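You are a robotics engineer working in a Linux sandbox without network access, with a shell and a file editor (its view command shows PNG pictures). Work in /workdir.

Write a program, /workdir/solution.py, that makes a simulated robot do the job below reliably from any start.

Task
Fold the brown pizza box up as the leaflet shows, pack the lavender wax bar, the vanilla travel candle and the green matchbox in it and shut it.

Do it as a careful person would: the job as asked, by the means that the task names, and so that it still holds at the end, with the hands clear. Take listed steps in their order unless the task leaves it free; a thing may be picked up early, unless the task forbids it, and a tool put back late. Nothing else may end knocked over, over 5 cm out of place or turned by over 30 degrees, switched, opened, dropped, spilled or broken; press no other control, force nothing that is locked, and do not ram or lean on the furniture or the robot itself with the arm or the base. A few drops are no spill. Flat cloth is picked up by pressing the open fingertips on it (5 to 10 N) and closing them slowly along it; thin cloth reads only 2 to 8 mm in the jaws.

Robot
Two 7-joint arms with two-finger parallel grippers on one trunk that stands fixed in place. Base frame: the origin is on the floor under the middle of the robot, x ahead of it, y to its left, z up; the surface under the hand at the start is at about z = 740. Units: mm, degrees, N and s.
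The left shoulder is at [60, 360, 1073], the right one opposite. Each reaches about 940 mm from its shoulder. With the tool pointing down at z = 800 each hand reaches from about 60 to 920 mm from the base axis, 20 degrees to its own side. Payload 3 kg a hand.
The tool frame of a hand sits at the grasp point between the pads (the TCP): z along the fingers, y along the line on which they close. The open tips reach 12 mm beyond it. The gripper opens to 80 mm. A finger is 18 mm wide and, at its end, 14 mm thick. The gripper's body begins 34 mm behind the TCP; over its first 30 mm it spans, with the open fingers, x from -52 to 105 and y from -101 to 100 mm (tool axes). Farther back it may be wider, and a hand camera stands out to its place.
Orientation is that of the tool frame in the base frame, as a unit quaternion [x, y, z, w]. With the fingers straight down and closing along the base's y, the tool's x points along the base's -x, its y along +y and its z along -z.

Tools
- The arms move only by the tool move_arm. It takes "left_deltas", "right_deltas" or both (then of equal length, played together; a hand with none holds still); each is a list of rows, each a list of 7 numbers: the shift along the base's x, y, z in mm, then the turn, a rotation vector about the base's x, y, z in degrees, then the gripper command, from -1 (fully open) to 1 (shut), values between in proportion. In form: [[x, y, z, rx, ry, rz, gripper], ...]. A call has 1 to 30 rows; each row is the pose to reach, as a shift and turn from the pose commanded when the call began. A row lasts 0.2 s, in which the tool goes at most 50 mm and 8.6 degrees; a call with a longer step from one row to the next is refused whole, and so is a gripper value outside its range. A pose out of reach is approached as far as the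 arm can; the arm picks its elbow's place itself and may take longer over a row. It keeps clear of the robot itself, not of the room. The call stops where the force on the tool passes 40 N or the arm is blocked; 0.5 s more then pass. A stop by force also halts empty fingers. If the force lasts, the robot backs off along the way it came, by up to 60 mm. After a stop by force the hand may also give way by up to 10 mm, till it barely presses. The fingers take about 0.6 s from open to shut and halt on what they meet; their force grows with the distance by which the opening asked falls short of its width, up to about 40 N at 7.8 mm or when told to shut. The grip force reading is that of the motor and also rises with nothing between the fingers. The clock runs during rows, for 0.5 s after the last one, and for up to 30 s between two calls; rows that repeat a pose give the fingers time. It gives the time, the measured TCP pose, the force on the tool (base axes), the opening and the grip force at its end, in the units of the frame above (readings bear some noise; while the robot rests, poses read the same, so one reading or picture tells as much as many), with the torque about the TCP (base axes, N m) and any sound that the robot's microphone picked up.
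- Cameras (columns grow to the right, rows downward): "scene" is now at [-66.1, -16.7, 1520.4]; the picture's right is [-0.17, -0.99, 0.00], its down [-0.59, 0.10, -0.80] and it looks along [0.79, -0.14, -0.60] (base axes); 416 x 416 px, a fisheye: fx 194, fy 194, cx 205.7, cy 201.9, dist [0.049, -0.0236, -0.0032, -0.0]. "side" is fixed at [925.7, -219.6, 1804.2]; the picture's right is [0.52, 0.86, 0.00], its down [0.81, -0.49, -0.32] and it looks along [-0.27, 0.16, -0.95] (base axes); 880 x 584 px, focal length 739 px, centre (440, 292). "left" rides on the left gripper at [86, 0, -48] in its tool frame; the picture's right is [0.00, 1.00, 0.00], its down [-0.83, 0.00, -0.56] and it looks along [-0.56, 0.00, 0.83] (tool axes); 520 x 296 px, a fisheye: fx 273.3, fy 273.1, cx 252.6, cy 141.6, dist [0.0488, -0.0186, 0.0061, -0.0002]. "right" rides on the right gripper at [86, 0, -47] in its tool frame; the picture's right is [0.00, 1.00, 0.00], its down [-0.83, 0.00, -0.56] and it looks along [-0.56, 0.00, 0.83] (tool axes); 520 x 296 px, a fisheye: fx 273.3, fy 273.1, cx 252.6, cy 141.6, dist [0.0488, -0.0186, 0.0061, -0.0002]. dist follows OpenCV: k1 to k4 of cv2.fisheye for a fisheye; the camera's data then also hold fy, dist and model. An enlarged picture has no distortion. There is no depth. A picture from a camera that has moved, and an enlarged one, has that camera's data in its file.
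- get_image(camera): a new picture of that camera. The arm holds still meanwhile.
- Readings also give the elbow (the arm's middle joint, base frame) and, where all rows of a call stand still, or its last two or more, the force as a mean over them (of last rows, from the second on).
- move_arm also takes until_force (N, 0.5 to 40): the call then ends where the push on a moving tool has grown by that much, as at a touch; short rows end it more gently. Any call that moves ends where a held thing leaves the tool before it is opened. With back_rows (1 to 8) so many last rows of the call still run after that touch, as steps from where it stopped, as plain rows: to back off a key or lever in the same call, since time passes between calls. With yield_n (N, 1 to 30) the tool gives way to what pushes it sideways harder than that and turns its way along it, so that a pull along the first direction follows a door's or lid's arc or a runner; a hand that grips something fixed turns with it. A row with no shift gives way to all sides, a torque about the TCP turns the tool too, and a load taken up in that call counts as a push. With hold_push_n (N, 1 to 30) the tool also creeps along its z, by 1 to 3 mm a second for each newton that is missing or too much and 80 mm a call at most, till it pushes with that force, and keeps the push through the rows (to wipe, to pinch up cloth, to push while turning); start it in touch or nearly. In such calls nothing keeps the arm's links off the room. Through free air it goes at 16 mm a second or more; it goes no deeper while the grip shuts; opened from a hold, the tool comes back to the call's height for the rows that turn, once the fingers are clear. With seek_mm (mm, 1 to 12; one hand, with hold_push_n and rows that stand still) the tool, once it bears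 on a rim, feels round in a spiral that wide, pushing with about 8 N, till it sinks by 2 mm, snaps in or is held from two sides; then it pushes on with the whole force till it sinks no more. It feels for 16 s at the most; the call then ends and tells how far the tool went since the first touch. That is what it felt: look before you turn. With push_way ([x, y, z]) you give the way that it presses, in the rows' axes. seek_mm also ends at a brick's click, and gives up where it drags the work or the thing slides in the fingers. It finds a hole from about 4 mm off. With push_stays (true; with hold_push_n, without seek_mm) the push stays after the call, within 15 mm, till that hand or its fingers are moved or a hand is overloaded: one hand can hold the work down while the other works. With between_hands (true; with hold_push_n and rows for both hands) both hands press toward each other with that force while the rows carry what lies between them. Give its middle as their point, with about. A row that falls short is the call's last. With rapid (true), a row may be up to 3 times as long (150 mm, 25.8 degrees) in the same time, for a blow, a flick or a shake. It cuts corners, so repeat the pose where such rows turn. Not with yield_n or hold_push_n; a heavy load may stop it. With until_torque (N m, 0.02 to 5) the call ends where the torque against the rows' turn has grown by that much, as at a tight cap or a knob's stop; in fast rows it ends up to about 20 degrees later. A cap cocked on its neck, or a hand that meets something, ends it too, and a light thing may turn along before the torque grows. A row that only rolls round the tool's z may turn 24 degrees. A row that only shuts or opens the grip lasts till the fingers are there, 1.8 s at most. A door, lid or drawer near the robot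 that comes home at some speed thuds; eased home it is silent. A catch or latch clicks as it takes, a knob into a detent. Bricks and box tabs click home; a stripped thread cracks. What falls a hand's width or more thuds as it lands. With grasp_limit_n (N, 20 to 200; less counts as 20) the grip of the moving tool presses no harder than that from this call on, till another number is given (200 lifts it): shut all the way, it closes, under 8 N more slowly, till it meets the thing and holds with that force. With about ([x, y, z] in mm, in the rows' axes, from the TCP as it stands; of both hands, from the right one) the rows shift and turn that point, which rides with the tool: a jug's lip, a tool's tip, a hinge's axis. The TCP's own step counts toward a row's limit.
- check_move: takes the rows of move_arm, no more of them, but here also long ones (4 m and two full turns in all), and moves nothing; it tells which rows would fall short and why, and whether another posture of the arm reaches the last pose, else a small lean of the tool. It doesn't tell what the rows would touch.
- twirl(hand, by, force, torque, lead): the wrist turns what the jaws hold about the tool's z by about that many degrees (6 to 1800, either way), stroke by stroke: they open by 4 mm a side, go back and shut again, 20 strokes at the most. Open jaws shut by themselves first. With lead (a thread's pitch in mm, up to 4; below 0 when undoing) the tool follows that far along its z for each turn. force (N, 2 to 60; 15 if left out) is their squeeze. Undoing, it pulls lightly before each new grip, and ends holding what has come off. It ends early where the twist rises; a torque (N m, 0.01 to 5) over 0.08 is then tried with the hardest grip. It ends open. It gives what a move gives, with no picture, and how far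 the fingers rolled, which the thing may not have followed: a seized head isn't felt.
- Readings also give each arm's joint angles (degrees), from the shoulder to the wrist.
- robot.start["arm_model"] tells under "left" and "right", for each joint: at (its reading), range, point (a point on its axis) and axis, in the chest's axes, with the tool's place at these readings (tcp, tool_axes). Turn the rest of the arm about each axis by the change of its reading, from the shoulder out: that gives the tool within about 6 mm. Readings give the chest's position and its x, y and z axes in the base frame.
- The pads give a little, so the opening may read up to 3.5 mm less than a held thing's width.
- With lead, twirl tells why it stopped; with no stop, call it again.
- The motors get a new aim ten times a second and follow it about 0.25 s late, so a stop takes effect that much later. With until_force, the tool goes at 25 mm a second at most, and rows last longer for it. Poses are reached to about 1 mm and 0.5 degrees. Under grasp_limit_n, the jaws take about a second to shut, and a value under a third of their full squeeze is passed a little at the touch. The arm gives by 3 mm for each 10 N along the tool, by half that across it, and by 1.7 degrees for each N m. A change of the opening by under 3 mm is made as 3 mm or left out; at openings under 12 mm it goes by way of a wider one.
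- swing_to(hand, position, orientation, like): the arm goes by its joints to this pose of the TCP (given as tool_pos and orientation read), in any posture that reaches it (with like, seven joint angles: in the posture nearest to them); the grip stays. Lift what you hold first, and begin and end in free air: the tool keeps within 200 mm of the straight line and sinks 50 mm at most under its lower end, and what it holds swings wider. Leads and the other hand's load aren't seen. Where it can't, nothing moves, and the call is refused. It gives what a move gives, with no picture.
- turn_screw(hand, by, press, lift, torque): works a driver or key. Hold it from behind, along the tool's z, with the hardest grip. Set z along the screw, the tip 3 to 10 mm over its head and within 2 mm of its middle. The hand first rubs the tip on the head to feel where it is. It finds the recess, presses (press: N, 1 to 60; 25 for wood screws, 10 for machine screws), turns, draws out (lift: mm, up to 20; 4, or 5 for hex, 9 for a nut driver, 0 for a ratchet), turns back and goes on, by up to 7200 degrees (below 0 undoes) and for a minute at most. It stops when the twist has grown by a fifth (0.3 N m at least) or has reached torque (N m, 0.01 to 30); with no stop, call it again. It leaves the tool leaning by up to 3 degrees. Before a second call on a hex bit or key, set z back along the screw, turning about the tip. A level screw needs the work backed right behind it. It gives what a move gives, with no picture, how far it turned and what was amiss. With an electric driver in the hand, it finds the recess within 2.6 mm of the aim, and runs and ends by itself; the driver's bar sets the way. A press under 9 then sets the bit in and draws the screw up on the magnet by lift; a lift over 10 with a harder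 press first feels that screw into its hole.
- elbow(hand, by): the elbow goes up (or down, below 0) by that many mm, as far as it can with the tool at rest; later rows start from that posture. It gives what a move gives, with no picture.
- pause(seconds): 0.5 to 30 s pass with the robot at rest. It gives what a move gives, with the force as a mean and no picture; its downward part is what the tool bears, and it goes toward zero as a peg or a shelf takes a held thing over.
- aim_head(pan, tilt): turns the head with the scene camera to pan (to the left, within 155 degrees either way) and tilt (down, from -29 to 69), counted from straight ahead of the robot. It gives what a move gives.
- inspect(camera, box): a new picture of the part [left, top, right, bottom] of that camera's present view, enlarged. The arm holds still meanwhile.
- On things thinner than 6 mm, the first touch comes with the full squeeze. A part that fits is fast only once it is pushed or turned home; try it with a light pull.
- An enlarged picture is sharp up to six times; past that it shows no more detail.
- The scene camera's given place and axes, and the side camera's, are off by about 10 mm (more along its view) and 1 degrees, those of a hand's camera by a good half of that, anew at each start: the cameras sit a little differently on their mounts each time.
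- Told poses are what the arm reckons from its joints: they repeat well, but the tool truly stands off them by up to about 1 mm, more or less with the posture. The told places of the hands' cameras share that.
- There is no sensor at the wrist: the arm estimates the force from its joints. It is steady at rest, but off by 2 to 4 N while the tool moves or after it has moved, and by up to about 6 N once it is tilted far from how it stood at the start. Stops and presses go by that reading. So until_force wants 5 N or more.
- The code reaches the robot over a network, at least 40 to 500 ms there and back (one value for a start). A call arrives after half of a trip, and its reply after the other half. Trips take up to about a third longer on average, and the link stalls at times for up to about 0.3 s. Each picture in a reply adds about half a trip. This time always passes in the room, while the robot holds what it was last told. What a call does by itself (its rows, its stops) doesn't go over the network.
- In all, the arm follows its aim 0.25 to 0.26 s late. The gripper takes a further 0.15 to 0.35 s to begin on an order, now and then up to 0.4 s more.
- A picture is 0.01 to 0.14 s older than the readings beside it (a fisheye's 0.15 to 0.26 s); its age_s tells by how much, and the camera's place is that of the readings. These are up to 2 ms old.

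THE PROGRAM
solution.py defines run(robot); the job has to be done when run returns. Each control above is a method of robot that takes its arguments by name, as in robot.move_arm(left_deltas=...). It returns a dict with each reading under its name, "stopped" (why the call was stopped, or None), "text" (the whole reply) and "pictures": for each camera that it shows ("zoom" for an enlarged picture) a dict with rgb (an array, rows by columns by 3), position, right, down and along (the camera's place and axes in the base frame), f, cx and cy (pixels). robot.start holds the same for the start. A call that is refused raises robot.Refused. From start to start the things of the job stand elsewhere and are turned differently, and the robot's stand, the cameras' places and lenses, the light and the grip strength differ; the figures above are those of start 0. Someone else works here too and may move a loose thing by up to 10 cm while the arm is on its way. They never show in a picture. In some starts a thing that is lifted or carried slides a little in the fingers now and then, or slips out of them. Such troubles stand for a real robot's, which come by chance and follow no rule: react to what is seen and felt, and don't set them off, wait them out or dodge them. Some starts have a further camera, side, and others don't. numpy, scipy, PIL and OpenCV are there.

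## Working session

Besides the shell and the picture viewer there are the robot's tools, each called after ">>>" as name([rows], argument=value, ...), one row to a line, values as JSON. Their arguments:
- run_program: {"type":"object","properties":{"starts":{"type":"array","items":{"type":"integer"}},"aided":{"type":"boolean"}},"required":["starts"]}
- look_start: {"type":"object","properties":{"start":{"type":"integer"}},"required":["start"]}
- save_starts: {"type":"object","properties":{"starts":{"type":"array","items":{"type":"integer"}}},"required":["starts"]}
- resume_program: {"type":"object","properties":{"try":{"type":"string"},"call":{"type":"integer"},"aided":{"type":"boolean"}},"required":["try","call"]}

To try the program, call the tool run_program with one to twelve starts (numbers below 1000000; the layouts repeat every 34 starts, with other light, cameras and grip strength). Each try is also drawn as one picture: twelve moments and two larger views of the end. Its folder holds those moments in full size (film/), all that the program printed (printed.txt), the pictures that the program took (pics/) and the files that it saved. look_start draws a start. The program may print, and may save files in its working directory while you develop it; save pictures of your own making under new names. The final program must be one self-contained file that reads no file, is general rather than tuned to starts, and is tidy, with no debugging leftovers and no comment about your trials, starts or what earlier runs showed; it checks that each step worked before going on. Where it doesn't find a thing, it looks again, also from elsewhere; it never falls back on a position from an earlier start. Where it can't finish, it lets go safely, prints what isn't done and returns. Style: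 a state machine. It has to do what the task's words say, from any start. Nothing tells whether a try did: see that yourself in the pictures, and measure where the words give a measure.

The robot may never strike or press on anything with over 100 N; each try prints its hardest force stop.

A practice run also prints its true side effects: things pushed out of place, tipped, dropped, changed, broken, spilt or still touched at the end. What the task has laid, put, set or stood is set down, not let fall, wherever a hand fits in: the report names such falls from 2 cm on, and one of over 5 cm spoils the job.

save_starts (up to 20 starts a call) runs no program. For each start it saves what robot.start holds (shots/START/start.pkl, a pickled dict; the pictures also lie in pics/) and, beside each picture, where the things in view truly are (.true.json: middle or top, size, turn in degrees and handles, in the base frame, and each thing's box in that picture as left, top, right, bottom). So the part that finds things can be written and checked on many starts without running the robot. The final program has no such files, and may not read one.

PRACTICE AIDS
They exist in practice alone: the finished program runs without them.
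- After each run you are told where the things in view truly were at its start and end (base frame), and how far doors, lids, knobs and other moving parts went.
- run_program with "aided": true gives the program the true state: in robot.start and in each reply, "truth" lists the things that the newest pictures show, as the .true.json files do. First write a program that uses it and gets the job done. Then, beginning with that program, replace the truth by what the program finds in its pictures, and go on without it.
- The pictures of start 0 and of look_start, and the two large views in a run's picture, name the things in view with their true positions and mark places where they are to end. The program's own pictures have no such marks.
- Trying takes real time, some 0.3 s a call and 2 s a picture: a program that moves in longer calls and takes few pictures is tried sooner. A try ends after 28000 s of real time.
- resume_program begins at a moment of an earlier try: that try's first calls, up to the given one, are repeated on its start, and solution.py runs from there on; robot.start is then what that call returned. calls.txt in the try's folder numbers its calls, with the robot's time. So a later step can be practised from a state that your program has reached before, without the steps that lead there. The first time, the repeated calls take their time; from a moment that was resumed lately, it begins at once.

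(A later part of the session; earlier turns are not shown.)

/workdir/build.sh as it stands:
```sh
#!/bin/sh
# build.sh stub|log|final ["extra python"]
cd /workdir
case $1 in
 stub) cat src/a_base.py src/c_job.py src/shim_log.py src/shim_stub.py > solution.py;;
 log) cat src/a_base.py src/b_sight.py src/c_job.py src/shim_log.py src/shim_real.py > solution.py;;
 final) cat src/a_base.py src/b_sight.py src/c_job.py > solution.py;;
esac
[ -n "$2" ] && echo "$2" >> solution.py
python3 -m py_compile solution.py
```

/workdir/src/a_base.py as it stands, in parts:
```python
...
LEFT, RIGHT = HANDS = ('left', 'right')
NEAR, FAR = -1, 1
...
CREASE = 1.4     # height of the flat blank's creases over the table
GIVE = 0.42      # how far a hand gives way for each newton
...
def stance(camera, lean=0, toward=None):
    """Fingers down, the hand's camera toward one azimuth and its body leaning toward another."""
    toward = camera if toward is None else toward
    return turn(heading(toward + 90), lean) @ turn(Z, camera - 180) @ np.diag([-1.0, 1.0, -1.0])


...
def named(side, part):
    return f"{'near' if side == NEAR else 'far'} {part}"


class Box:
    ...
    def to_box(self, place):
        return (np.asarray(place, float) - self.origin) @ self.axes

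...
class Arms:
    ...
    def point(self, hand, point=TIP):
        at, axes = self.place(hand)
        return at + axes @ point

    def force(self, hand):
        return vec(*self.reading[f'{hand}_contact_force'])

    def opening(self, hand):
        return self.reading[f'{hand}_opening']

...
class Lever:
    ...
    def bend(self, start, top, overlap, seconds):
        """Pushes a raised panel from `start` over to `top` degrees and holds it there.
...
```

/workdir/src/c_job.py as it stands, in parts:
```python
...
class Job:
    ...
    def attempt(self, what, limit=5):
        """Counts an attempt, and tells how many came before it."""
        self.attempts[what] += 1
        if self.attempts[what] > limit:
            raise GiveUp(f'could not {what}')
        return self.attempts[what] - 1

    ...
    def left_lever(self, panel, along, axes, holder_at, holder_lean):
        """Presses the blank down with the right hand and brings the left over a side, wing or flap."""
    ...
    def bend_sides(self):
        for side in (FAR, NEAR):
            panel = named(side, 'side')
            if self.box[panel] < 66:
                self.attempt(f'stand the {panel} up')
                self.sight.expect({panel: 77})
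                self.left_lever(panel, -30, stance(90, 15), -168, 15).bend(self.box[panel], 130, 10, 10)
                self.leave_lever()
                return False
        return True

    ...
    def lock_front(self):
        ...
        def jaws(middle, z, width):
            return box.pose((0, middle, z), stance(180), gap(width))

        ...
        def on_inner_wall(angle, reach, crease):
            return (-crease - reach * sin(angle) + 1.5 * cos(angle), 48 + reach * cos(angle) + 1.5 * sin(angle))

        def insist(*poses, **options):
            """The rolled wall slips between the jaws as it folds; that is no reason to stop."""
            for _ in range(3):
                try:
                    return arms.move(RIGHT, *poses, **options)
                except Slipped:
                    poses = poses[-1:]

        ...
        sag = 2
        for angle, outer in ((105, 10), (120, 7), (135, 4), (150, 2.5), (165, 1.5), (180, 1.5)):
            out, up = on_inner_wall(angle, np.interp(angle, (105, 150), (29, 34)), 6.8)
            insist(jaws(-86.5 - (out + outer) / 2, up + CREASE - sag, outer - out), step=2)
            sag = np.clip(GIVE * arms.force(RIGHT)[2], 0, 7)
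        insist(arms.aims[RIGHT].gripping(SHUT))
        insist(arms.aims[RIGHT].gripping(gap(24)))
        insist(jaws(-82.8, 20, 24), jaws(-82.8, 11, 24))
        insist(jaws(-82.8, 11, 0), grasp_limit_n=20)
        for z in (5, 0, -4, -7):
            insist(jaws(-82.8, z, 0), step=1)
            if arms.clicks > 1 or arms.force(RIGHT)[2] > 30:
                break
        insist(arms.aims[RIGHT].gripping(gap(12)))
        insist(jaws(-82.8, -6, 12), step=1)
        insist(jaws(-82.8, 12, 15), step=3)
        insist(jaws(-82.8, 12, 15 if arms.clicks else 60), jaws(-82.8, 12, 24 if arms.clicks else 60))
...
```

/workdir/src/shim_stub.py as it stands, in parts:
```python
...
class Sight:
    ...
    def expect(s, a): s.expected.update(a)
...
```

```bash
cd /workdir; python3 - <<'E'
p='src/c_job.py'; s=open(p).read()
old=s[s.index("        sag = 2\n"):s.index("        insist(jaws(-82.8, 11, 0), grasp_limit_n=20)")]
new='''        sag = 2
        for angle, outer in ((105, 10), (115, 8), (125, 6), (135, 4), (150, 2.5)):
            out, up = on_inner_wall(angle, np.interp(angle, (105, 150), (29, 34)), 6.8)
            insist(jaws(-86.5 - (out + outer) / 2, up + CREASE - sag, outer - out), step=2)
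            sag = np.clip(GIVE * arms.force(RIGHT)[2], 0, 7)

        def height():
            return box.to_box(arms.point(RIGHT))[2]

        # The tabs scrape over the floor, so the walls are squeezed together a little at a time.
        for _ in range(7):
            middle, z = -88 + max(arms.opening(RIGHT) - 6, 10) / 2, height()
            insist(*[jaws(middle, z + rise, 0) for rise in np.linspace(0, 4, 8)])
            if arms.opening(RIGHT) < 11.5:
                break
            width = arms.opening(RIGHT) + 5
            insist(jaws(-88.5 + width / 2, height(), width))
            insist(jaws(-88.5 + width / 2, max(height() - 6, 11), width), step=2)
        insist(jaws(-82.8, height(), 18))
        insist(jaws(-82.8, 11, 18), step=3)
'''
s=s.replace(old,new)
s=s.replace('''        for side in (FAR, NEAR):
            panel = named(side, 'side')
            if self.box[panel] < 66:
                self.attempt(f'stand the {panel} up')
                self.sight.expect({panel: 77})
                self.left_lever(panel, -30, stance(90, 15), -168, 15).bend(self.box[panel], 130, 10, 10)''','''        for side, top in ((FAR, 140), (NEAR, 130)):
            panel = named(side, 'side')
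            if self.box[panel] < 66:
                self.attempt(f'stand the {panel} up')
                self.sight.expect({panel: 0.59 * top})
                self.left_lever(panel, -30, stance(90, 15), -168, 15).bend(self.box[panel], top, 10, 10)''')
open(p,'w').write(s)
E
./build.sh stub
```

```text
(no output)
```

>>> run_program(starts=[2,5,9,14,20,29], aided=true)

```text
start 2: the program ran to its end; ended at 857 s after 571 calls; force stops 0; side effects: none; picture: runs/065_start2/film.png
truly, at the start (base frame, mm): brown pizza box middle [624.0, 42.0, 741.0], turned -19.0 degrees; lavender wax bar middle [787.0, -216.0, 749.0], turned -33.0 degrees; brown pizza box inside top [625.0, 44.0, 743.0], turned -19.0 degrees; vanilla travel candle middle [645.0, -293.0, 751.0], turned 95.0 degrees; green matchbox middle [781.0, -312.0, 748.0], turned -157.0 degrees; brown pizza box left front ear middle [488.0, -30.0, 741.0], turned to -0.0 degrees (shut 90.0, open 0.0); brown pizza box left side middle [524.0, 76.0, 741.0], turned to 0.0 degrees (shut 90.0, open 0.0); brown pizza box left back ear middle [560.0, 181.0, 741.0], turned to 0.0 degrees (shut 90.0, open 0.0); brown pizza box front wall middle [589.0, -62.0, 741.0], turned to -0.0 degrees (shut 90.0, open 0.0); brown pizza box inner wall middle [571.0, -114.0, 741.0], turned to 0.0 degrees (shut 90.0, open 0.0); brown pizza box wall top middle [580.0, -88.0, 741.0], turned to -0.0 degrees (shut 90.0, open 0.0); brown pizza box back wall middle [660.0, 147.0, 741.0], turned to -0.0 degrees (shut 90.0, open 0.0); brown pizza box right front ear middle [688.0, -98.0, 741.0], turned to -0.0 degrees (shut 90.0, open 0.0); brown pizza box left lid wing middle [604.0, 281.0, 741.0],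 turned to 0.0 degrees (shut 90.0, open 0.0); brown pizza box right side middle [724.0, 9.0, 741.0], turned to 0.0 degrees (shut 90.0, open 0.0)
truly, at the end (base frame, mm): brown pizza box middle [571.0, -68.0, 741.0], turned -8.0 degrees; lavender wax bar middle [603.0, -62.0, 752.0], turned -98.0 degrees; brown pizza box inside top [572.0, -66.0, 743.0], turned -8.0 degrees; vanilla travel candle middle [535.0, -84.0, 754.0], turned 2.0 degrees; green matchbox middle [544.0, -24.0, 751.0], turned -98.0 degrees; brown pizza box wall top middle [560.0, -151.0, 790.0], turned to 88.7 degrees (shut 90.0, open 0.0); brown pizza box front wall middle [559.0, -154.0, 766.0], turned to 89.4 degrees (shut 90.0, open 0.0); brown pizza box right front ear middle [611.0, -158.0, 766.0], turned to 89.6 degrees (shut 90.0, open 0.0); brown pizza box inner wall middle [560.0, -147.0, 766.0], turned to 90.4 degrees (shut 90.0, open 0.0); brown pizza box lid flap middle [561.0, -143.0, 764.0], turned to 85.3 degrees (shut 90.0, open 0.0); brown pizza box left front ear middle [508.0, -143.0, 766.0], turned to 89.6 degrees (shut 90.0, open 0.0); brown pizza box back wall middle [584.0, 19.0, 766.0], turned to 87.7 degrees (shut 90.0, open 0.0); brown pizza box left back ear middle [529.0, 22.0, 766.0], turned to 89.4 degrees (shut 90.0, open 0.0); brown pizza box lid middle [572.0, -61.0, 787.0], turned to 94.4 degrees (shut 90.0, open 0.0); brown pizza box right back ear middle [637.0, 7.0, 766.0], turned to 89.7 degrees (shut 90.0, open 0.0); brown pizza box right lid wing middle [647.0, -74.0, 768.0], turned to 95.0 degrees (shut 90.0, open 0.0)
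truly, parts that move: brown pizza box left front ear turns from 90 (shut) to 0 (open) degrees: -0 at the start, -0 to 148.4 on the way, 89.6 at the end; brown pizza box left side turns from 90 (shut) to 0 (open) degrees: 0 at the start, -0.2 to 128.6 on the way, 89.3 at the end; brown pizza box left back ear turns from 90 (shut) to 0 (open) degrees: 0 at the start, 0 to 148.8 on the way, 89.4 at the end; brown pizza box front wall turns from 90 (shut) to 0 (open) degrees: -0 at the start, -0.2 to 90.5 on the way, 89.4 at the end; brown pizza box inner wall turns from 90 (shut) to 0 (open) degrees: 0 at the start, 0 to 107.7 on the way, 90.4 at the end; brown pizza box wall top turns from 90 (shut) to 0 (open) degrees: -0 at the start, -0.2 to 98.2 on the way, 88.7 at the end; brown pizza box back wall turns from 90 (shut) to 0 (open) degrees: -0 at the start, -0.3 to 90.3 on the way, 87.7 at the end; brown pizza box right front ear turns from 90 (shut) to 0 (open) degrees: -0 at the start, -4.5 to 149.5 on the way, 89.6 at the end
folding the back wall up: out of reach
The box is folded, packed and shut.

start 5: the program ran to its end; ended at 901 s after 582 calls; force stops 0; side effects: none; picture: runs/065_start5/film.png
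truly, at the start (base frame, mm): brown pizza box middle [650.0, -76.0, 741.0], turned -15.0 degrees; lavender wax bar middle [770.0, -381.0, 749.0], turned -133.0 degrees; brown pizza box inside top [650.0, -74.0, 743.0], turned -15.0 degrees; vanilla travel candle middle [632.0, -353.0, 751.0], turned -168.0 degrees; green matchbox middle [609.0, -443.0, 748.0], turned 45.0 degrees; brown pizza box left side middle [548.0, -49.0, 741.0], turned to 0.0 degrees (shut 90.0, open 0.0); brown pizza box left back ear middle [577.0, 58.0, 741.0], turned to 0.0 degrees (shut 90.0, open 0.0); brown pizza box back wall middle [679.0, 31.0, 741.0], turned to -0.0 degrees (shut 90.0, open 0.0); brown pizza box left front ear middle [519.0, -157.0, 741.0], turned to -0.0 degrees (shut 90.0, open 0.0); brown pizza box front wall middle [621.0, -183.0, 741.0], turned to -0.0 degrees (shut 90.0, open 0.0); brown pizza box right side middle [752.0, -104.0, 741.0], turned to 0.0 degrees (shut 90.0, open 0.0); brown pizza box right back ear middle [780.0, 3.0, 741.0], turned to 0.0 degrees (shut 90.0, open 0.0); brown pizza box left lid wing middle [615.0, 161.0, 741.0], turned to 0.0 degrees (shut 90.0, open 0.0); brown pizza box lid middle [706.0, 133.0, 741.0], turned to 0.0 degrees (shut 90.0, open 0.0); brown pizza box wall top middle [614.0, -210.0, 741.0], turned to -0.0 degrees (shut 90.0, open 0.0); brown pizza box inner wall middle [607.0, -236.0, 741.0], turned to 0.0 degrees (shut 90.0, open 0.0)
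truly, at the end (base frame, mm): brown pizza box middle [578.0, -76.0, 741.0], turned -4.0 degrees; lavender wax bar middle [610.0, -66.0, 752.0], turned -93.0 degrees; vanilla travel candle middle [541.0, -94.0, 754.0], turned 98.0 degrees; green matchbox middle [545.0, -33.0, 751.0], turned 86.0 degrees; brown pizza box wall top middle [573.0, -159.0, 790.0], turned to 88.0 degrees (shut 90.0, open 0.0); brown pizza box front wall middle [573.0, -162.0, 766.0], turned to 89.4 degrees (shut 90.0, open 0.0); brown pizza box inner wall middle [573.0, -155.0, 766.0], turned to 91.2 degrees (shut 90.0, open 0.0); brown pizza box right front ear middle [626.0, -162.0, 766.0], turned to 89.6 degrees (shut 90.0, open 0.0); brown pizza box lid flap middle [574.0, -151.0, 766.0], turned to 85.8 degrees (shut 90.0, open 0.0); brown pizza box left front ear middle [521.0, -156.0, 766.0], turned to 89.6 degrees (shut 90.0, open 0.0); brown pizza box lid middle [579.0, -69.0, 787.0], turned to 93.9 degrees (shut 90.0, open 0.0); brown pizza box back wall middle [584.0, 12.0, 766.0], turned to 87.5 degrees (shut 90.0, open 0.0); brown pizza box left back ear middle [529.0, 11.0, 766.0], turned to 89.5 degrees (shut 90.0, open 0.0); brown pizza box right lid wing middle [654.0, -76.0, 769.0], turned to 93.9 degrees (shut 90.0, open 0.0); brown pizza box right side middle [660.0, -81.0, 766.0], turned to 89.4 degrees (shut 90.0, open 0.0); brown pizza box left lid wing middle [503.0, -66.0, 769.0], turned to 93.0 degrees (shut 90.0, open 0.0)
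truly, parts that move: brown pizza box left side turns from 90 (shut) to 0 (open) degrees: 0 at the start, -0.2 to 127.6 on the way, 89.1 at the end; brown pizza box left back ear turns from 90 (shut) to 0 (open) degrees: 0 at the start, 0 to 148.1 on the way, 89.5 at the end; brown pizza box back wall turns from 90 (shut) to 0 (open) degrees: -0 at the start, -0.6 to 88.6 on the way, 87.5 at the end; brown pizza box left front ear turns from 90 (shut) to 0 (open) degrees: -0 at the start, -0 to 151 on the way, 89.6 at the end; brown pizza box front wall turns from 90 (shut) to 0 (open) degrees: -0 at the start, -0.5 to 90.9 on the way, 89.4 at the end; brown pizza box right side turns from 90 (shut) to 0 (open) degrees: 0 at the start, 0 to 137 on the way, 89.4 at the end; brown pizza box right back ear turns from 90 (shut) to 0 (open) degrees: 0 at the start, -3.6 to 149.1 on the way, 89.5 at the end; brown pizza box left lid wing turns from 90 (shut) to 0 (open) degrees: 0 at the start, 0 to 158.1 on the way, 93 at the end
folding the back wall up: out of reach
The box is folded, packed and shut.

start 9: the program ran to its end; ended at 859 s after 524 calls; force stops 0; side effects: none; picture: runs/065_start9/film.png
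truly, at the start (base frame, mm): brown pizza box middle [616.0, -14.0, 741.0], turned 10.0 degrees; lavender wax bar middle [582.0, -268.0, 749.0], turned 97.0 degrees; brown pizza box inside top [616.0, -13.0, 743.0], turned 10.0 degrees; vanilla travel candle middle [569.0, -402.0, 751.0], turned 156.0 degrees; green matchbox middle [798.0, -258.0, 748.0], turned -70.0 degrees; brown pizza box left back ear middle [494.0, 77.0, 741.0], turned to 0.0 degrees (shut 90.0, open 0.0); brown pizza box left side middle [512.0, -32.0, 741.0], turned to -0.0 degrees (shut 90.0, open 0.0); brown pizza box back wall middle [598.0, 95.0, 741.0], turned to -0.0 degrees (shut 90.0, open 0.0); brown pizza box left lid wing middle [485.0, 186.0, 741.0], turned to 0.0 degrees (shut 90.0, open 0.0); brown pizza box lid middle [580.0, 199.0, 741.0], turned to 0.0 degrees (shut 90.0, open 0.0); brown pizza box left front ear middle [531.0, -143.0, 741.0], turned to -0.0 degrees (shut 90.0, open 0.0); brown pizza box front wall middle [635.0, -124.0, 741.0], turned to -0.0 degrees (shut 90.0, open 0.0); brown pizza box right back ear middle [702.0, 112.0, 741.0], turned to 0.0 degrees (shut 90.0, open 0.0); brown pizza box right side middle [720.0, 3.0, 741.0], turned to 0.0 degrees (shut 90.0, open 0.0); brown pizza box wall top middle [639.0, -151.0, 741.0], turned to -0.0 degrees (shut 90.0, open 0.0); brown pizza box right lid wing middle [674.0, 218.0, 741.0], turned to 0.0 degrees (shut 90.0, open 0.0)
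truly, at the end (base frame, mm): brown pizza box middle [539.0, -110.0, 741.0], turned -12.0 degrees; lavender wax bar middle [582.0, -268.0, 749.0], turned 97.0 degrees; brown pizza box inside top [539.0, -108.0, 743.0], turned -12.0 degrees; vanilla travel candle middle [569.0, -402.0, 751.0], turned 156.0 degrees; green matchbox middle [798.0, -258.0, 748.0], turned -70.0 degrees; brown pizza box lid flap middle [593.0, 158.0, 851.0], turned to 62.3 degrees (shut 90.0, open 0.0); brown pizza box left lid wing middle [504.0, 99.0, 807.0], turned to 94.9 degrees (shut 90.0, open 0.0); brown pizza box lid middle [580.0, 90.0, 790.0], turned to 22.4 degrees (shut 90.0, open 0.0); brown pizza box right lid wing middle [652.0, 69.0, 807.0], turned to 95.5 degrees (shut 90.0, open 0.0); brown pizza box wall top middle [522.0, -192.0, 790.0], turned to 85.2 degrees (shut 90.0, open 0.0); brown pizza box right front ear middle [573.0, -202.0, 766.0], turned to 89.6 degrees (shut 90.0, open 0.0); brown pizza box front wall middle [521.0, -195.0, 766.0], turned to 89.4 degrees (shut 90.0, open 0.0); brown pizza box inner wall middle [523.0, -188.0, 766.0], turned to 93.9 degrees (shut 90.0, open 0.0); brown pizza box left front ear middle [471.0, -181.0, 766.0], turned to 89.6 degrees (shut 90.0, open 0.0); brown pizza box left back ear middle [502.0, -15.0, 766.0], turned to 84.4 degrees (shut 90.0, open 0.0); brown pizza box back wall middle [561.0, -2.0, 745.0], turned to 8.1 degrees (shut 90.0, open 0.0)
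truly, parts that move: brown pizza box left back ear turns from 90 (shut) to 0 (open) degrees: 0 at the start, 0 to 150 on the way, 84.4 at the end; brown pizza box left side turns from 90 (shut) to 0 (open) degrees: -0 at the start, -0 to 130 on the way, 89.7 at the end; brown pizza box back wall turns from 90 (shut) to 0 (open) degrees: -0 at the start, -0.4 to 15.1 on the way, 8.1 at the end; brown pizza box left lid wing turns from 90 (shut) to 0 (open) degrees: 0 at the start, 0 to 160.5 on the way, 94.9 at the end; brown pizza box lid turns from 90 (shut) to 0 (open) degrees: 0 at the start, 0 to 65 on the way, 22.4 at the end; brown pizza box left front ear turns from 90 (shut) to 0 (open) degrees: -0 at the start, -0 to 147.5 on the way, 89.6 at the end; brown pizza box front wall turns from 90 (shut) to 0 (open) degrees: -0 at the start, -0.2 to 90.7 on the way, 89.4 at the end; brown pizza box right back ear turns from 90 (shut) to 0 (open) degrees: 0 at the start, -4.6 to 148.5 on the way, 86.1 at the end
folding the back wall up: out of reach
folding the back wall up: the flap is not in the fingers
folding the back wall up: out of reach
Stopped: could not fold the back wall up. Not done: folding the back wall up, packing the goods, shutting the lid

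start 14: the program ran to its end; ended at 934 s after 623 calls; force stops 1, the hardest at 40 N; side effects: none; picture: runs/065_start14/film.png
truly, at the start (base frame, mm): brown pizza box middle [626.0, 77.0, 741.0], turned -4.0 degrees; lavender wax bar middle [763.0, -246.0, 749.0], turned 107.0 degrees; brown pizza box inside top [626.0, 79.0, 743.0], turned -4.0 degrees; vanilla travel candle middle [553.0, -214.0, 751.0], turned -6.0 degrees; green matchbox middle [684.0, -372.0, 748.0], turned 16.0 degrees; brown pizza box left side middle [520.0, 85.0, 741.0], turned to 0.0 degrees (shut 90.0, open 0.0); brown pizza box left front ear middle [512.0, -27.0, 741.0], turned to -0.0 degrees (shut 90.0, open 0.0); brown pizza box left back ear middle [528.0, 195.0, 741.0], turned to 0.0 degrees (shut 90.0, open 0.0); brown pizza box front wall middle [618.0, -33.0, 741.0], turned to -0.0 degrees (shut 90.0, open 0.0); brown pizza box back wall middle [634.0, 188.0, 741.0], turned to -0.0 degrees (shut 90.0, open 0.0); brown pizza box wall top middle [616.0, -61.0, 741.0], turned to -0.0 degrees (shut 90.0, open 0.0); brown pizza box inner wall middle [614.0, -87.0, 741.0], turned to 0.0 degrees (shut 90.0, open 0.0); brown pizza box left lid wing middle [546.0, 303.0, 741.0], turned to 0.0 degrees (shut 90.0, open 0.0); brown pizza box right side middle [731.0, 70.0, 741.0], turned to 0.0 degrees (shut 90.0, open 0.0); brown pizza box lid middle [641.0, 293.0, 741.0], turned to 0.0 degrees (shut 90.0, open 0.0); brown pizza box right front ear middle [723.0, -43.0, 741.0], turned to -0.0 degrees (shut 90.0, open 0.0)
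truly, at the end (base frame, mm): brown pizza box middle [485.0, -120.0, 741.0], turned -18.0 degrees; lavender wax bar middle [763.0, -246.0, 749.0], turned 107.0 degrees; brown pizza box inside top [485.0, -119.0, 743.0], turned -18.0 degrees; vanilla travel candle middle [539.0, -260.0, 751.0], turned -4.0 degrees; green matchbox middle [684.0, -372.0, 748.0], turned 16.0 degrees; brown pizza box lid flap middle [571.0, 140.0, 852.0], turned to 60.0 degrees (shut 90.0, open 0.0); brown pizza box wall top middle [458.0, -200.0, 790.0], turned to 88.3 degrees (shut 90.0, open 0.0); brown pizza box left lid wing middle [475.0, 91.0, 809.0], turned to 93.1 degrees (shut 90.0, open 0.0); brown pizza box left front ear middle [409.0, -183.0, 766.0], turned to 89.6 degrees (shut 90.0, open 0.0); brown pizza box inner wall middle [460.0, -196.0, 766.0], turned to 90.9 degrees (shut 90.0, open 0.0); brown pizza box front wall middle [457.0, -203.0, 766.0], turned to 89.4 degrees (shut 90.0, open 0.0); brown pizza box left side middle [407.0, -95.0, 766.0], turned to 89.1 degrees (shut 90.0, open 0.0); brown pizza box lid middle [549.0, 74.0, 791.0], turned to 19.8 degrees (shut 90.0, open 0.0); brown pizza box right front ear middle [509.0, -216.0, 766.0], turned to 89.6 degrees (shut 90.0, open 0.0); brown pizza box right lid wing middle [618.0, 44.0, 809.0], turned to 95.7 degrees (shut 90.0, open 0.0); brown pizza box right side middle [562.0, -146.0, 766.0], turned to 89.1 degrees (shut 90.0, open 0.0)
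truly, parts that move: brown pizza box left side turns from 90 (shut) to 0 (open) degrees: 0 at the start, -0.3 to 128.9 on the way, 89.1 at the end; brown pizza box left front ear turns from 90 (shut) to 0 (open) degrees: -0 at the start, -0 to 147.6 on the way, 89.6 at the end; brown pizza box left back ear turns from 90 (shut) to 0 (open) degrees: 0 at the start, 0 to 150.3 on the way, 84.7 at the end; brown pizza box front wall turns from 90 (shut) to 0 (open) degrees: -0 at the start, -0.3 to 90.5 on the way, 89.4 at the end; brown pizza box back wall turns from 90 (shut) to 0 (open) degrees: -0 at the start, -0.5 to 23.6 on the way, 22 at the end; brown pizza box wall top turns from 90 (shut) to 0 (open) degrees: -0 at the start, -0.3 to 98.4 on the way, 88.3 at the end; brown pizza box inner wall turns from 90 (shut) to 0 (open) degrees: 0 at the start, 0 to 107.2 on the way, 90.9 at the end; brown pizza box left lid wing turns from 90 (shut) to 0 (open) degrees: 0 at the start, 0 to 157.6 on the way, 93.1 at the end
folding the lid's wings up: stopped in row 3 (left hand): the arm was blocked (arm near the other arm)
folding the lid's wings up: stopped in row 7 (right hand): the force on the tool passed its limit at 40 N
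folding the lid's wings up: stopped in row 1 (right hand): the arm was blocked (forearm on the other arm)
folding the lid's wings up: stopped in row 4 (right hand): the arm was blocked (forearm on the other arm)
folding the lid's wings up: stopped in row 4 (right hand): the arm was blocked (forearm on the other arm)
folding the back wall up: out of reach
clearing the hands: out of reach
folding the back wall up: the flap is not in the fingers
folding the back wall up: out of reach
clearing the hands: out of reach
clearing the hands: out of reach
clearing the hands: out of reach
clearing the hands: out of reach
clearing the hands: out of reach
Stopped: could not clear the hands. Not done: folding the back wall up, packing the goods, shutting the lid
clearing the hands: out of reach
clearing the hands: out of reach
clearing the hands: out of reach
clearing the hands: out of reach
clearing the hands: out of reach

start 20: the program ran to its end; ended at 840 s after 529 calls; force stops 0; side effects: none; picture: runs/065_start20/film.png
truly, at the start (base frame, mm): brown pizza box middle [708.0, 7.0, 741.0], turned 2.0 degrees; lavender wax bar middle [609.0, -279.0, 749.0], turned -93.0 degrees; brown pizza box inside top [708.0, 8.0, 743.0], turned 2.0 degrees; vanilla travel candle middle [714.0, -284.0, 751.0], turned -124.0 degrees; green matchbox middle [794.0, -296.0, 748.0], turned -79.0 degrees; brown pizza box left back ear middle [599.0, 113.0, 741.0], turned to 0.0 degrees (shut 90.0, open 0.0); brown pizza box back wall middle [704.0, 117.0, 741.0], turned to -0.0 degrees (shut 90.0, open 0.0); brown pizza box left lid wing middle [605.0, 222.0, 741.0], turned to 0.0 degrees (shut 90.0, open 0.0); brown pizza box left side middle [603.0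, 3.0, 741.0], turned to 0.0 degrees (shut 90.0, open 0.0); brown pizza box lid middle [701.0, 223.0, 741.0], turned to 0.0 degrees (shut 90.0, open 0.0); brown pizza box right back ear middle [810.0, 121.0, 741.0], turned to 0.0 degrees (shut 90.0, open 0.0); brown pizza box right lid wing middle [796.0, 229.0, 741.0], turned to 0.0 degrees (shut 90.0, open 0.0); brown pizza box right side middle [814.0, 10.0, 741.0], turned to 0.0 degrees (shut 90.0, open 0.0); brown pizza box left front ear middle [607.0, -110.0, 741.0], turned to -0.0 degrees (shut 90.0, open 0.0); brown pizza box lid flap middle [697.0, 324.0, 741.0], turned to 0.0 degrees (shut 90.0, open 0.0); brown pizza box front wall middle [712.0, -104.0, 741.0], turned to -0.0 degrees (shut 90.0, open 0.0)
truly, at the end (base frame, mm): brown pizza box middle [534.0, -117.0, 741.0], turned -12.0 degrees; lavender wax bar middle [609.0, -279.0, 749.0], turned -93.0 degrees; brown pizza box inside top [534.0, -116.0, 743.0], turned -12.0 degrees; vanilla travel candle middle [714.0, -284.0, 751.0], turned -124.0 degrees; green matchbox middle [794.0, -296.0, 748.0], turned -79.0 degrees; brown pizza box lid flap middle [591.0, 161.0, 830.0], turned to 62.8 degrees (shut 90.0, open 0.0); brown pizza box left lid wing middle [502.0, 98.0, 795.0], turned to 95.9 degrees (shut 90.0, open 0.0); brown pizza box lid middle [576.0, 87.0, 777.0], turned to 22.4 degrees (shut 90.0, open 0.0); brown pizza box wall top middle [517.0, -199.0, 790.0], turned to 88.6 degrees (shut 90.0, open 0.0); brown pizza box right lid wing middle [649.0, 67.0, 795.0], turned to 96.6 degrees (shut 90.0, open 0.0); brown pizza box right front ear middle [569.0, -210.0, 766.0], turned to 89.6 degrees (shut 90.0, open 0.0); brown pizza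 box front wall middle [517.0, -203.0, 766.0], turned to 89.4 degrees (shut 90.0, open 0.0); brown pizza box inner wall middle [518.0, -196.0, 766.0], turned to 90.5 degrees (shut 90.0, open 0.0); brown pizza box left front ear middle [466.0, -189.0, 766.0], turned to 89.6 degrees (shut 90.0, open 0.0); brown pizza box left back ear middle [498.0, -20.0, 766.0], turned to 79.6 degrees (shut 90.0, open 0.0); brown pizza box back wall middle [556.0, -9.0, 742.0], turned to 2.0 degrees (shut 90.0, open 0.0)
truly, parts that move: brown pizza box left back ear turns from 90 (shut) to 0 (open) degrees: 0 at the start, 0 to 148.6 on the way, 79.6 at the end; brown pizza box back wall turns from 90 (shut) to 0 (open) degrees: -0 at the start, -0.2 to 9.1 on the way, 2 at the end; brown pizza box left lid wing turns from 90 (shut) to 0 (open) degrees: 0 at the start, 0 to 162.2 on the way, 95.9 at the end; brown pizza box left side turns from 90 (shut) to 0 (open) degrees: 0 at the start, -0.1 to 127 on the way, 89.3 at the end; brown pizza box lid turns from 90 (shut) to 0 (open) degrees: 0 at the start, -0.1 to 71.2 on the way, 22.4 at the end; brown pizza box right back ear turns from 90 (shut) to 0 (open) degrees: 0 at the start, -5.4 to 147.9 on the way, 85.8 at the end; brown pizza box right lid wing turns from 90 (shut) to 0 (open) degrees: 0 at the start, 0 to 163.2 on the way, 96.6 at the end; brown pizza box right side turns from 90 (shut) to 0 (open) degrees: 0 at the start, 0 to 138.2 on the way, 89.1 at the end
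folding the back wall up: out of reach
folding the back wall up: the flap is not in the fingers
folding the back wall up: out of reach
Stopped: could not fold the back wall up. Not done: folding the back wall up, packing the goods, shutting the lid

start 29: the program ran to its end; ended at 858 s after 574 calls; force stops 0; side effects: none; picture: runs/065_start29/film.png
truly, at the start (base frame, mm): brown pizza box middle [720.0, 86.0, 741.0], turned 5.0 degrees; lavender wax bar middle [810.0, -296.0, 749.0], turned 102.0 degrees; brown pizza box inside top [720.0, 87.0, 743.0], turned 5.0 degrees; vanilla travel candle middle [635.0, -260.0, 751.0], turned -94.0 degrees; green matchbox middle [783.0, -164.0, 748.0], turned 22.0 degrees; brown pizza box left side middle [615.0, 77.0, 741.0], turned to 0.0 degrees (shut 90.0, open 0.0); brown pizza box left back ear middle [606.0, 186.0, 741.0], turned to 0.0 degrees (shut 90.0, open 0.0); brown pizza box back wall middle [711.0, 196.0, 741.0], turned to -0.0 degrees (shut 90.0, open 0.0); brown pizza box left front ear middle [625.0, -35.0, 741.0], turned to -0.0 degrees (shut 90.0, open 0.0); brown pizza box left lid wing middle [606.0, 296.0, 741.0], turned to 0.0 degrees (shut 90.0, open 0.0); brown pizza box lid middle [702.0, 301.0, 741.0], turned to 0.0 degrees (shut 90.0, open 0.0); brown pizza box front wall middle [730.0, -25.0, 741.0], turned to -0.0 degrees (shut 90.0, open 0.0); brown pizza box wall top middle [732.0, -52.0, 741.0], turned to -0.0 degrees (shut 90.0, open 0.0); brown pizza box right side middle [826.0, 95.0, 741.0], turned to 0.0 degrees (shut 90.0, open 0.0); brown pizza box right back ear middle [816.0, 205.0, 741.0], turned to 0.0 degrees (shut 90.0, open 0.0); brown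 pizza box inner wall middle [735.0, -79.0, 741.0], turned to 0.0 degrees (shut 90.0, open 0.0)
truly, at the end (base frame, mm): brown pizza box middle [571.0, -68.0, 741.0], turned -7.0 degrees; lavender wax bar middle [603.0, -62.0, 752.0], turned 83.0 degrees; brown pizza box inside top [571.0, -66.0, 743.0], turned -7.0 degrees; vanilla travel candle middle [533.0, -84.0, 754.0], turned 169.0 degrees; green matchbox middle [544.0, -24.0, 751.0], turned 82.0 degrees; brown pizza box wall top middle [561.0, -151.0, 790.0], turned to 88.0 degrees (shut 90.0, open 0.0); brown pizza box front wall middle [561.0, -154.0, 766.0], turned to 89.4 degrees (shut 90.0, open 0.0); brown pizza box right front ear middle [613.0, -157.0, 766.0], turned to 89.6 degrees (shut 90.0, open 0.0); brown pizza box inner wall middle [561.0, -147.0, 766.0], turned to 91.1 degrees (shut 90.0, open 0.0); brown pizza box lid flap middle [562.0, -142.0, 766.0], turned to 85.9 degrees (shut 90.0, open 0.0); brown pizza box left front ear middle [509.0, -144.0, 766.0], turned to 89.6 degrees (shut 90.0, open 0.0); brown pizza box lid middle [572.0, -61.0, 788.0], turned to 93.8 degrees (shut 90.0, open 0.0); brown pizza box back wall middle [582.0, 19.0, 766.0], turned to 87.5 degrees (shut 90.0, open 0.0); brown pizza box left back ear middle [527.0, 22.0, 766.0], turned to 89.5 degrees (shut 90.0, open 0.0); brown pizza box right back ear middle [636.0, 8.0, 766.0], turned to 89.5 degrees (shut 90.0, open 0.0); brown pizza box right lid wing middle [646.0, -73.0, 769.0], turned to 96.2 degrees (shut 90.0, open 0.0)
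truly, parts that move: brown pizza box left side turns from 90 (shut) to 0 (open) degrees: 0 at the start, -0.5 to 128.5 on the way, 89.1 at the end; brown pizza box left back ear turns from 90 (shut) to 0 (open) degrees: 0 at the start, 0 to 149.6 on the way, 89.5 at the end; brown pizza box back wall turns from 90 (shut) to 0 (open) degrees: -0 at the start, -0.2 to 89.8 on the way, 87.5 at the end; brown pizza box left front ear turns from 90 (shut) to 0 (open) degrees: -0 at the start, -0 to 147.5 on the way, 89.6 at the end; brown pizza box left lid wing turns from 90 (shut) to 0 (open) degrees: 0 at the start, 0 to 156.7 on the way, 92.4 at the end; brown pizza box lid turns from 90 (shut) to 0 (open) degrees: 0 at the start, 0 to 93.8 on the way, 93.8 at the end; brown pizza box front wall turns from 90 (shut) to 0 (open) degrees: -0 at the start, -0.2 to 90.5 on the way, 89.4 at the end; brown pizza box wall top turns from 90 (shut) to 0 (open) degrees: -0 at the start, -0.4 to 98.3 on the way, 88 at the end
folding the back wall up: out of reach
The box is folded, packed and shut.
```

```bash
cd /workdir; for s in 2 20 14; do echo == $s; tail -n +14 runs/065_start$s/trace.txt | cut -c1-260 | grep -v "^.* RAISE_S\|BEND_S\|EARS" ; done
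```

```text
== 2
245 RAISE_FRONT seen 588.0 134.0 -4.0 | 76 82 83 87 86 87 11 1 1 0 0 0 -0 0
  STOP 255 [('lock_front', 705), ('insist', 685)] stopped in row 4 (right hand): the held thing left the tool; the commanded pose is now the measured one
  heard 269 click, click
283 LOCK_FRONT seen 588.0 134.0 -4.0 | 90 89 82 87 90 90 89 89 90 0 0 0 0 -0
294 SHIFT seen 607.0 15.0 0.0 | 90 89 82 87 90 90 89 89 90 0 0 0 -0 0
321 WINGS seen 604.0 15.0 0.0 | 90 89 82 87 90 90 89 89 90 26 0 0 -0 0
349 WINGS seen 600.0 15.0 0.0 | 90 89 82 87 90 90 89 89 90 95 0 0 -0 0
389 WINGS seen 599.0 13.0 1.0 | 90 89 82 86 90 90 89 89 90 95 29 0 -0 0
417 WINGS seen 598.0 11.0 1.0 | 90 89 82 86 90 90 89 89 90 95 95 0 -0 0
457 FLAP seen 596.0 10.0 1.0 | 90 89 82 86 90 90 89 89 90 95 95 32 -0 0
482 FLAP seen 594.0 9.0 1.0 | 89 89 82 86 90 90 89 89 90 95 95 62 -0 0
  STOP 487 [('back_wall', 797)] left hand out of reach, approached as far as the arm can: row 23 (row 23: the arm would meet the other arm; short by 16.0 mm and 3.0 degrees)
494 BACK_WALL seen 572.0 -67.0 -5.0 | 89 89 87 87 90 90 89 89 90 95 95 62 56 -1
  close lavender wax bar [ 787. -216.  749.] [787.0, -216.0, 749.0] -33.0
510 PACK seen 575.0 -68.0 -5.0 | 89 89 87 87 90 90 89 89 90 95 95 62 23 -1
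  close vanilla travel candle [ 645. -293.  751.] [645.0, -293.0, 751.0] 95.0
526 PACK seen 575.0 -68.0 -5.0 | 89 89 87 87 90 90 89 89 90 95 95 62 23 -1
  close green matchbox [ 781. -312.  748.] [781.0, -312.0, 748.0] -157.0
542 PACK seen 574.0 -68.0 -5.0 | 89 89 87 87 90 90 89 89 90 95 95 62 23 -1
543 PACK seen 574.0 -68.0 -5.0 | 89 89 87 87 90 90 89 89 90 95 95 62 23 -1
571 SHUT_LID seen 571.0 -68.0 -8.0 | 89 90 89 90 90 90 89 89 90 95 95 85 88 94
calls 571 seconds 864
== 20
247 RAISE_FRONT seen 577.0 138.0 -2.0 | 75 82 80 86 86 87 10 1 1 0 0 0 -0 0
  heard 278 click, click
292 LOCK_FRONT seen 577.0 137.0 -2.0 | 90 89 76 86 90 90 89 89 90 0 0 0 -0 0
303 SHIFT seen 596.0 16.0 0.0 | 90 89 76 86 90 90 89 89 90 0 0 0 -0 0
329 WINGS seen 592.0 14.0 0.0 | 90 89 76 86 90 90 89 89 90 27 0 0 -0 0
357 WINGS seen 589.0 14.0 0.0 | 90 89 76 86 90 90 89 89 90 96 0 0 -0 0
398 WINGS seen 589.0 13.0 1.0 | 90 89 76 86 90 90 89 89 90 96 29 0 -0 0
426 WINGS seen 587.0 11.0 1.0 | 90 89 76 86 90 90 89 89 90 96 97 0 -0 -0
467 FLAP seen 585.0 10.0 1.0 | 89 89 76 86 90 90 89 89 90 96 97 32 -0 -0
492 FLAP seen 582.0 10.0 2.0 | 89 89 76 86 90 90 89 89 90 96 97 63 -0 0
  STOP 497 [('back_wall', 797)] left hand out of reach, approached as far as the arm can: row 22 (row 22: the arm would meet the other arm; short by 8.0 mm and 1.0 degrees)
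504 BACK_WALL seen 574.0 -70.0 -1.0 | 89 89 78 86 90 90 89 89 90 96 97 63 8 22
516 BACK_WALL seen 573.0 -71.0 -1.0 | 90 89 78 86 90 90 89 89 90 96 97 63 1 22
  STOP 521 [('back_wall', 797)] left hand out of reach, approached as far as the arm can: row 19 (row 19: the arm would meet the other arm; short by 6.0 mm and 1.0 degrees)
528 BACK_WALL seen 534.0 -117.0 -12.0 | 89 89 80 86 90 90 89 89 90 96 97 63 8 22
calls 529 seconds 882
== 14
245 RAISE_FRONT seen 532.0 135.0 -3.0 | 76 82 82 86 86 86 10 1 1 0 0 0 -0 0
  heard 283 click, click
295 LOCK_FRONT seen 532.0 135.0 -3.0 | 90 89 79 86 90 90 89 88 91 0 0 0 -0 0
306 SHIFT seen 552.0 15.0 0.0 | 90 89 79 86 90 90 89 88 91 0 0 0 -0 0
  STOP 315 [('wings', 757), ('raise_panel', 543), ('pry', 369)] stopped in row 3 (left hand): the arm was blocked (arm near the other arm); the commanded pose is now the measured one
322 WINGS seen 553.0 13.0 0.0 | 90 89 79 86 90 90 89 88 91 0 0 0 -0 0
348 WINGS seen 549.0 12.0 0.0 | 90 89 79 86 90 90 89 88 91 26 0 0 -0 0
  STOP 357 [('wings', 760), ('bend', 405)] stopped in row 7 (right hand): the force on the tool passed its limit at 40 N (the readings are from after the stop); the commanded pose is now the me
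365 WINGS seen 549.0 11.0 1.0 | 90 89 79 86 90 90 89 88 91 26 0 0 -0 0
  STOP 378 [('wings', 760), ('bend', 409), ('stroke', 346)] stopped in row 1 (right hand): the arm was blocked (forearm on the other arm); the commanded pose is now the measured one
385 WINGS seen 550.0 7.0 -4.0 | 90 89 79 86 90 90 89 88 91 40 0 0 -0 0
  STOP 397 [('wings', 760), ('bend', 409), ('stroke', 346)] stopped in row 4 (right hand): the arm was blocked (forearm on the other arm); the commanded pose is now the measured one
404 WINGS seen 552.0 2.0 -9.0 | 90 89 79 86 90 90 89 88 91 42 0 0 -0 0
  STOP 418 [('wings', 760), ('bend', 409), ('stroke', 346)] stopped in row 4 (right hand): the arm was blocked (forearm on the other arm); the commanded pose is now the measured one
425 WINGS seen 557.0 -2.0 -16.0 | 90 89 79 86 90 90 89 88 91 64 0 0 -0 0
451 WINGS seen 554.0 -3.0 -16.0 | 90 89 79 86 90 90 89 88 91 93 0 0 -0 0
486 WINGS seen 554.0 -6.0 -16.0 | 90 89 79 86 90 90 89 88 91 93 27 0 -0 0
514 WINGS seen 554.0 -8.0 -16.0 | 90 89 79 86 90 90 89 88 91 93 96 0 -0 0
555 FLAP seen 551.0 -10.0 -16.0 | 90 89 79 86 90 90 89 88 91 93 96 33 -0 0
580 FLAP seen 547.0 -12.0 -15.0 | 89 89 79 86 90 90 89 88 91 93 96 62 -0 -0
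  STOP 585 [('back_wall', 797)] left hand out of reach, approached as far as the arm can: row 21 (row 21: the arm would meet the other arm; short by 16.0 mm and 3.0 degrees)
  STOP 587 [('clear_hands', 490)] right hand out of reach, approached as far as the arm can: row 7 (row 7: the arm would meet the other arm; short by 10.0 mm and 0.0 degrees)
593 BACK_WALL seen 509.0 -73.0 -18.0 | 89 89 82 86 90 90 89 88 91 93 96 62 14 18
605 BACK_WALL seen 510.0 -72.0 -18.0 | 89 89 82 86 90 90 89 88 91 93 96 62 5 18
  STOP 610 [('back_wall', 797)] left hand out of reach, approached as far as the arm can: row 20 (row 20: the arm would meet the other arm; short by 13.0 mm and 2.0 degrees)
  STOP 612 [('clear_hands', 490)] right hand out of reach, approached as far as the arm can: row 9 (row 9: the arm would meet the other arm; short by 10.0 mm and 0.0 degrees)
  STOP 615 [('clear_hands', 493)] right hand out of reach, approached as far as the arm can: row 1 (row 1: joint 6, 7 at its end (1 is at the shoulder); short by 17.0 mm and 4.0 degree
  STOP 616 [('clear_hands', 493)] right hand out of reach, approached as far as the arm can: row 1 (row 1: joint 6, 7 at its end (1 is at the shoulder); short by 27.0 mm and 6.0 degree
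  STOP 617 [('clear_hands', 493)] right hand out of reach, approached as far as the arm can: row 1 (row 1: joint 6, 7 at its end (1 is at the shoulder); short by 26.0 mm and 6.0 degree
  STOP 618 [('clear_hands', 493)] right hand out of reach, approached as far as the arm can: row 1 (row 1: joint 6, 7 at its end (1 is at the shoulder); short by 26.0 mm and 6.0 degree
  STOP 619 [('clear_hands', 493)] right hand out of reach, approached as far as the arm can: row 1 (row 1: joint 6, 7 at its end (1 is at the shoulder); short by 26.0 mm and 6.0 degree
  STOP 620 [('clear_hands', 493)] right hand out of reach, approached as far as the arm can: row 1 (row 1: joint 6, 7 at its end (1 is at the shoulder); short by 33.0 mm and 8.0 degree
  STOP 621 [('clear_hands', 493)] right hand out of reach, approached as far as the arm can: row 1 (row 1: joint 6, 7 at its end (1 is at the shoulder); short by 33.0 mm and 8.0 degree
  STOP 622 [('clear_hands', 493)] right hand out of reach, approached as far as the arm can: row 1 (row 1: joint 6, 7 at its end (1 is at the shoulder); short by 33.0 mm and 8.0 degree
  STOP 623 [('clear_hands', 493)] right hand out of reach, approached as far as the arm can: row 1 (row 1: joint 6, 7 at its end (1 is at the shoulder); short by 32.0 mm and 8.0 degree
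calls 623 seconds 979
```

```bash
cd /workdir; cat tools_kin.py; python3 tools_log.py 65:2 483 494 'left,right,left_elbow,right_elbow,back wall,lid,box'; python3 tools_log.py 65:14 307 316 'left,right,left_elbow,right_elbow'
```

```text
import numpy as np, pickle
from scipy.spatial.transform import Rotation as Rot
def fk(model, q, chest=(0,0,1073)):
    R=np.eye(3); t=np.zeros(3); pts=[]; axes=[]
    for a0,p,ax,a in zip(model['at'],model['point'],model['axis'],q):
        p=R@np.array(p)+t; ax=R@np.array(ax); ax/=np.linalg.norm(ax)
        Q=Rot.from_rotvec(ax*np.radians(a-a0)).as_matrix()
        R=Q@R; t=Q@(t-p)+p; pts.append(p+chest); axes.append(ax)
    return np.array(pts),np.array(axes),R@np.array(model['tcp'])+t+chest,R@np.array(model['tool_axes']).T
def swivel(pts):
    S,E,W=pts[0],pts[3],pts[4]; d=(W-S)/np.linalg.norm(W-S)
    e=E-S; e-=d*(e@d); up=np.array([0,0,1.])-d*d[2]; up/=np.linalg.norm(up)
    return np.degrees(np.arctan2(np.cross(up,e)@d, up@e))
def skeleton(model,q):
    pts,ax,p,R=fk(model,q)
    z=R[:,2]; W=pts[4]; E=pts[3]
    # link5 runs along joint 5's axis into the wrist
    a5=ax[4]*np.sign(ax[4]@(W-E))
    return dict(upper=(pts[0],E),fore=(W-a5*384,W),l6=(W,p-z*207),l7=(p-z*240,p-z*100),j6=(W-ax[5]*60,W+ax[5]*60),
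                hand=(p-z*65-R[:,1]*75,p-z*65+R[:,1]*75),cam=(p-z*50,p-z*50+R[:,0]*86))
def segd(a,b):
    t=np.linspace(0,1,25)[:,None]
    A=a[0]+(a[1]-a[0])*t; B=b[0]+(b[1]-b[0])*t
    return np.linalg.norm(A[:,None]-B[None],axis=2).min()
def nearest(m,r,n=4):
    L=skeleton(m['left'],r['left_joint angles']); R=skeleton(m['right'],r['right_joint angles'])
    d=sorted((segd(a,b),i,j) for i,a in L.items() for j,b in R.items())
    return ' '.join(f'{i}-{j}:{x:.0f}' for x,i,j in d[:n])
483 pinch_si:509 l 6.8,251.8,267.5 F 1,-1,0 w80 r -80.9,-50.3,34.1 F -2,1,1 w40 e 158,351,1384 e 291,-305,1297 |-0 |0? |0,0,2 y1 t0  
484 pinch_si:512 l 7.0,251.8,267.3 F 1,-1,0 w80 r -80.9,-50.7,34.6 F -2,1,2 w3 e 158,351,1384 e 291,-305,1298 |0 |0? |1,-0,2 y1 t0  
485 back_wal:793 l 0.1,305.1,17.1 F -1,-0,1 w40 r -80.9,-50.7,34.6 F -3,-1,2 w3 e 291,423,1295 e 291,-305,1298 |0? |0 |1,-0,2 y1 t0  
486 back_wal:794 l 0.0,304.8,17.2 F -1,-1,2 w3 r -80.7,-50.4,34.5 F -1,1,2 w3 e 291,423,1295 e 291,-305,1297 |0? |0 |1,-0,2 y1 t0  
487 back_wal:797 l -0.1,84.8,230.2 F 2,2,-2 w3 r -80.8,-51.0,35.3 F -0,1,6 w3 e 331,307,1247 e 290,-305,1298 |0? |10 |1,1,5 y1 t2  
488 clear_ha:488 l -0.3,85.1,229.9 F 1,1,-3 w3 r -81.0,-51.0,35.5 F 1,0,2 w17 e 331,308,1247 e 289,-304,1299 |57 |6 |-0,-66,11 y1 t7  
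489 clear_ha:490 l -0.1,85.0,229.9 F 1,0,-3 w3 r -81.1,-87.9,218.9 F -1,1,2 w17 e 331,308,1247 e 174,-385,1378 |56 |6 |-0,-69,12 y1 t7  
490 raise_el:278 l 0.0,85.1,229.7 F 1,0,-3 w3 r -81.3,-87.3,219.1 F -2,1,1 w17 e 331,308,1247 e 174,-386,1378 |56 |6 |-0,-69,12 y1 t7  
491 clear_ha:493 l 4.7,250.5,267.4 F 0,0,-1 w80 r -3.4,-189.1,267.2 F 0,-1,2 w80 e 239,583,1230 e 185,-371,1374 |56? |-1 |-23,-76,1 y-5 t0  
307 left_lev:526 l -127.3,364.4,109.1 F 1,-0,1 w0 r -19.7,-70.1,268.8 F -0,0,-1 w80 e 124,372,1393 e 154,-298,1380  
308 raise_el:278 l -127.1,364.3,109.4 F 1,-0,1 w0 r -19.8,-70.1,268.8 F -0,-0,-1 w80 e 124,372,1393 e 154,-298,1380  
309 __init__:293 l -127.2,364.3,109.5 F 0,-1,1 w0 r 0.6,173.4,8.7 F -2,0,-0 w0 e 124,372,1393 e 277,-145,1189  
310 __init__:294 l -127.3,364.2,109.5 F 1,-1,1 w0 r 0.7,173.1,4.8 F -2,-2,7 w0 e 124,372,1393 e 278,-144,1186  
311 __init__:296 l -127.4,364.2,109.6 F 1,-1,1 w0 r 0.6,173.1,4.7 F -4,-3,16 w0 e 124,372,1393 e 277,-144,1186  
312 __init__:296 l -127.3,364.1,109.6 F 0,-1,1 w0 r 0.7,173.1,4.7 F 0,0,17 w0 e 124,372,1393 e 274,-142,1187  
313 left_lev:529 l -127.2,305.8,99.3 F -0,-1,1 w0 r 0.7,173.1,4.7 F 1,2,16 w0 e 135,355,1391 e 274,-142,1187  
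314 raise_pa:542 l -138.0,256.9,1.8 F 0,-1,1 w0 r 0.7,173.1,4.7 F -0,-0,18 w0 e 255,407,1331 e 274,-142,1187  
315 pry:369 l -137.5,258.1,-2.5 F 0,-1,1 w0 r 1.1,171.6,4.9 F 0,-1,0 w0 e 260,409,1327 e 274,-142,1188 stopped in r 
```

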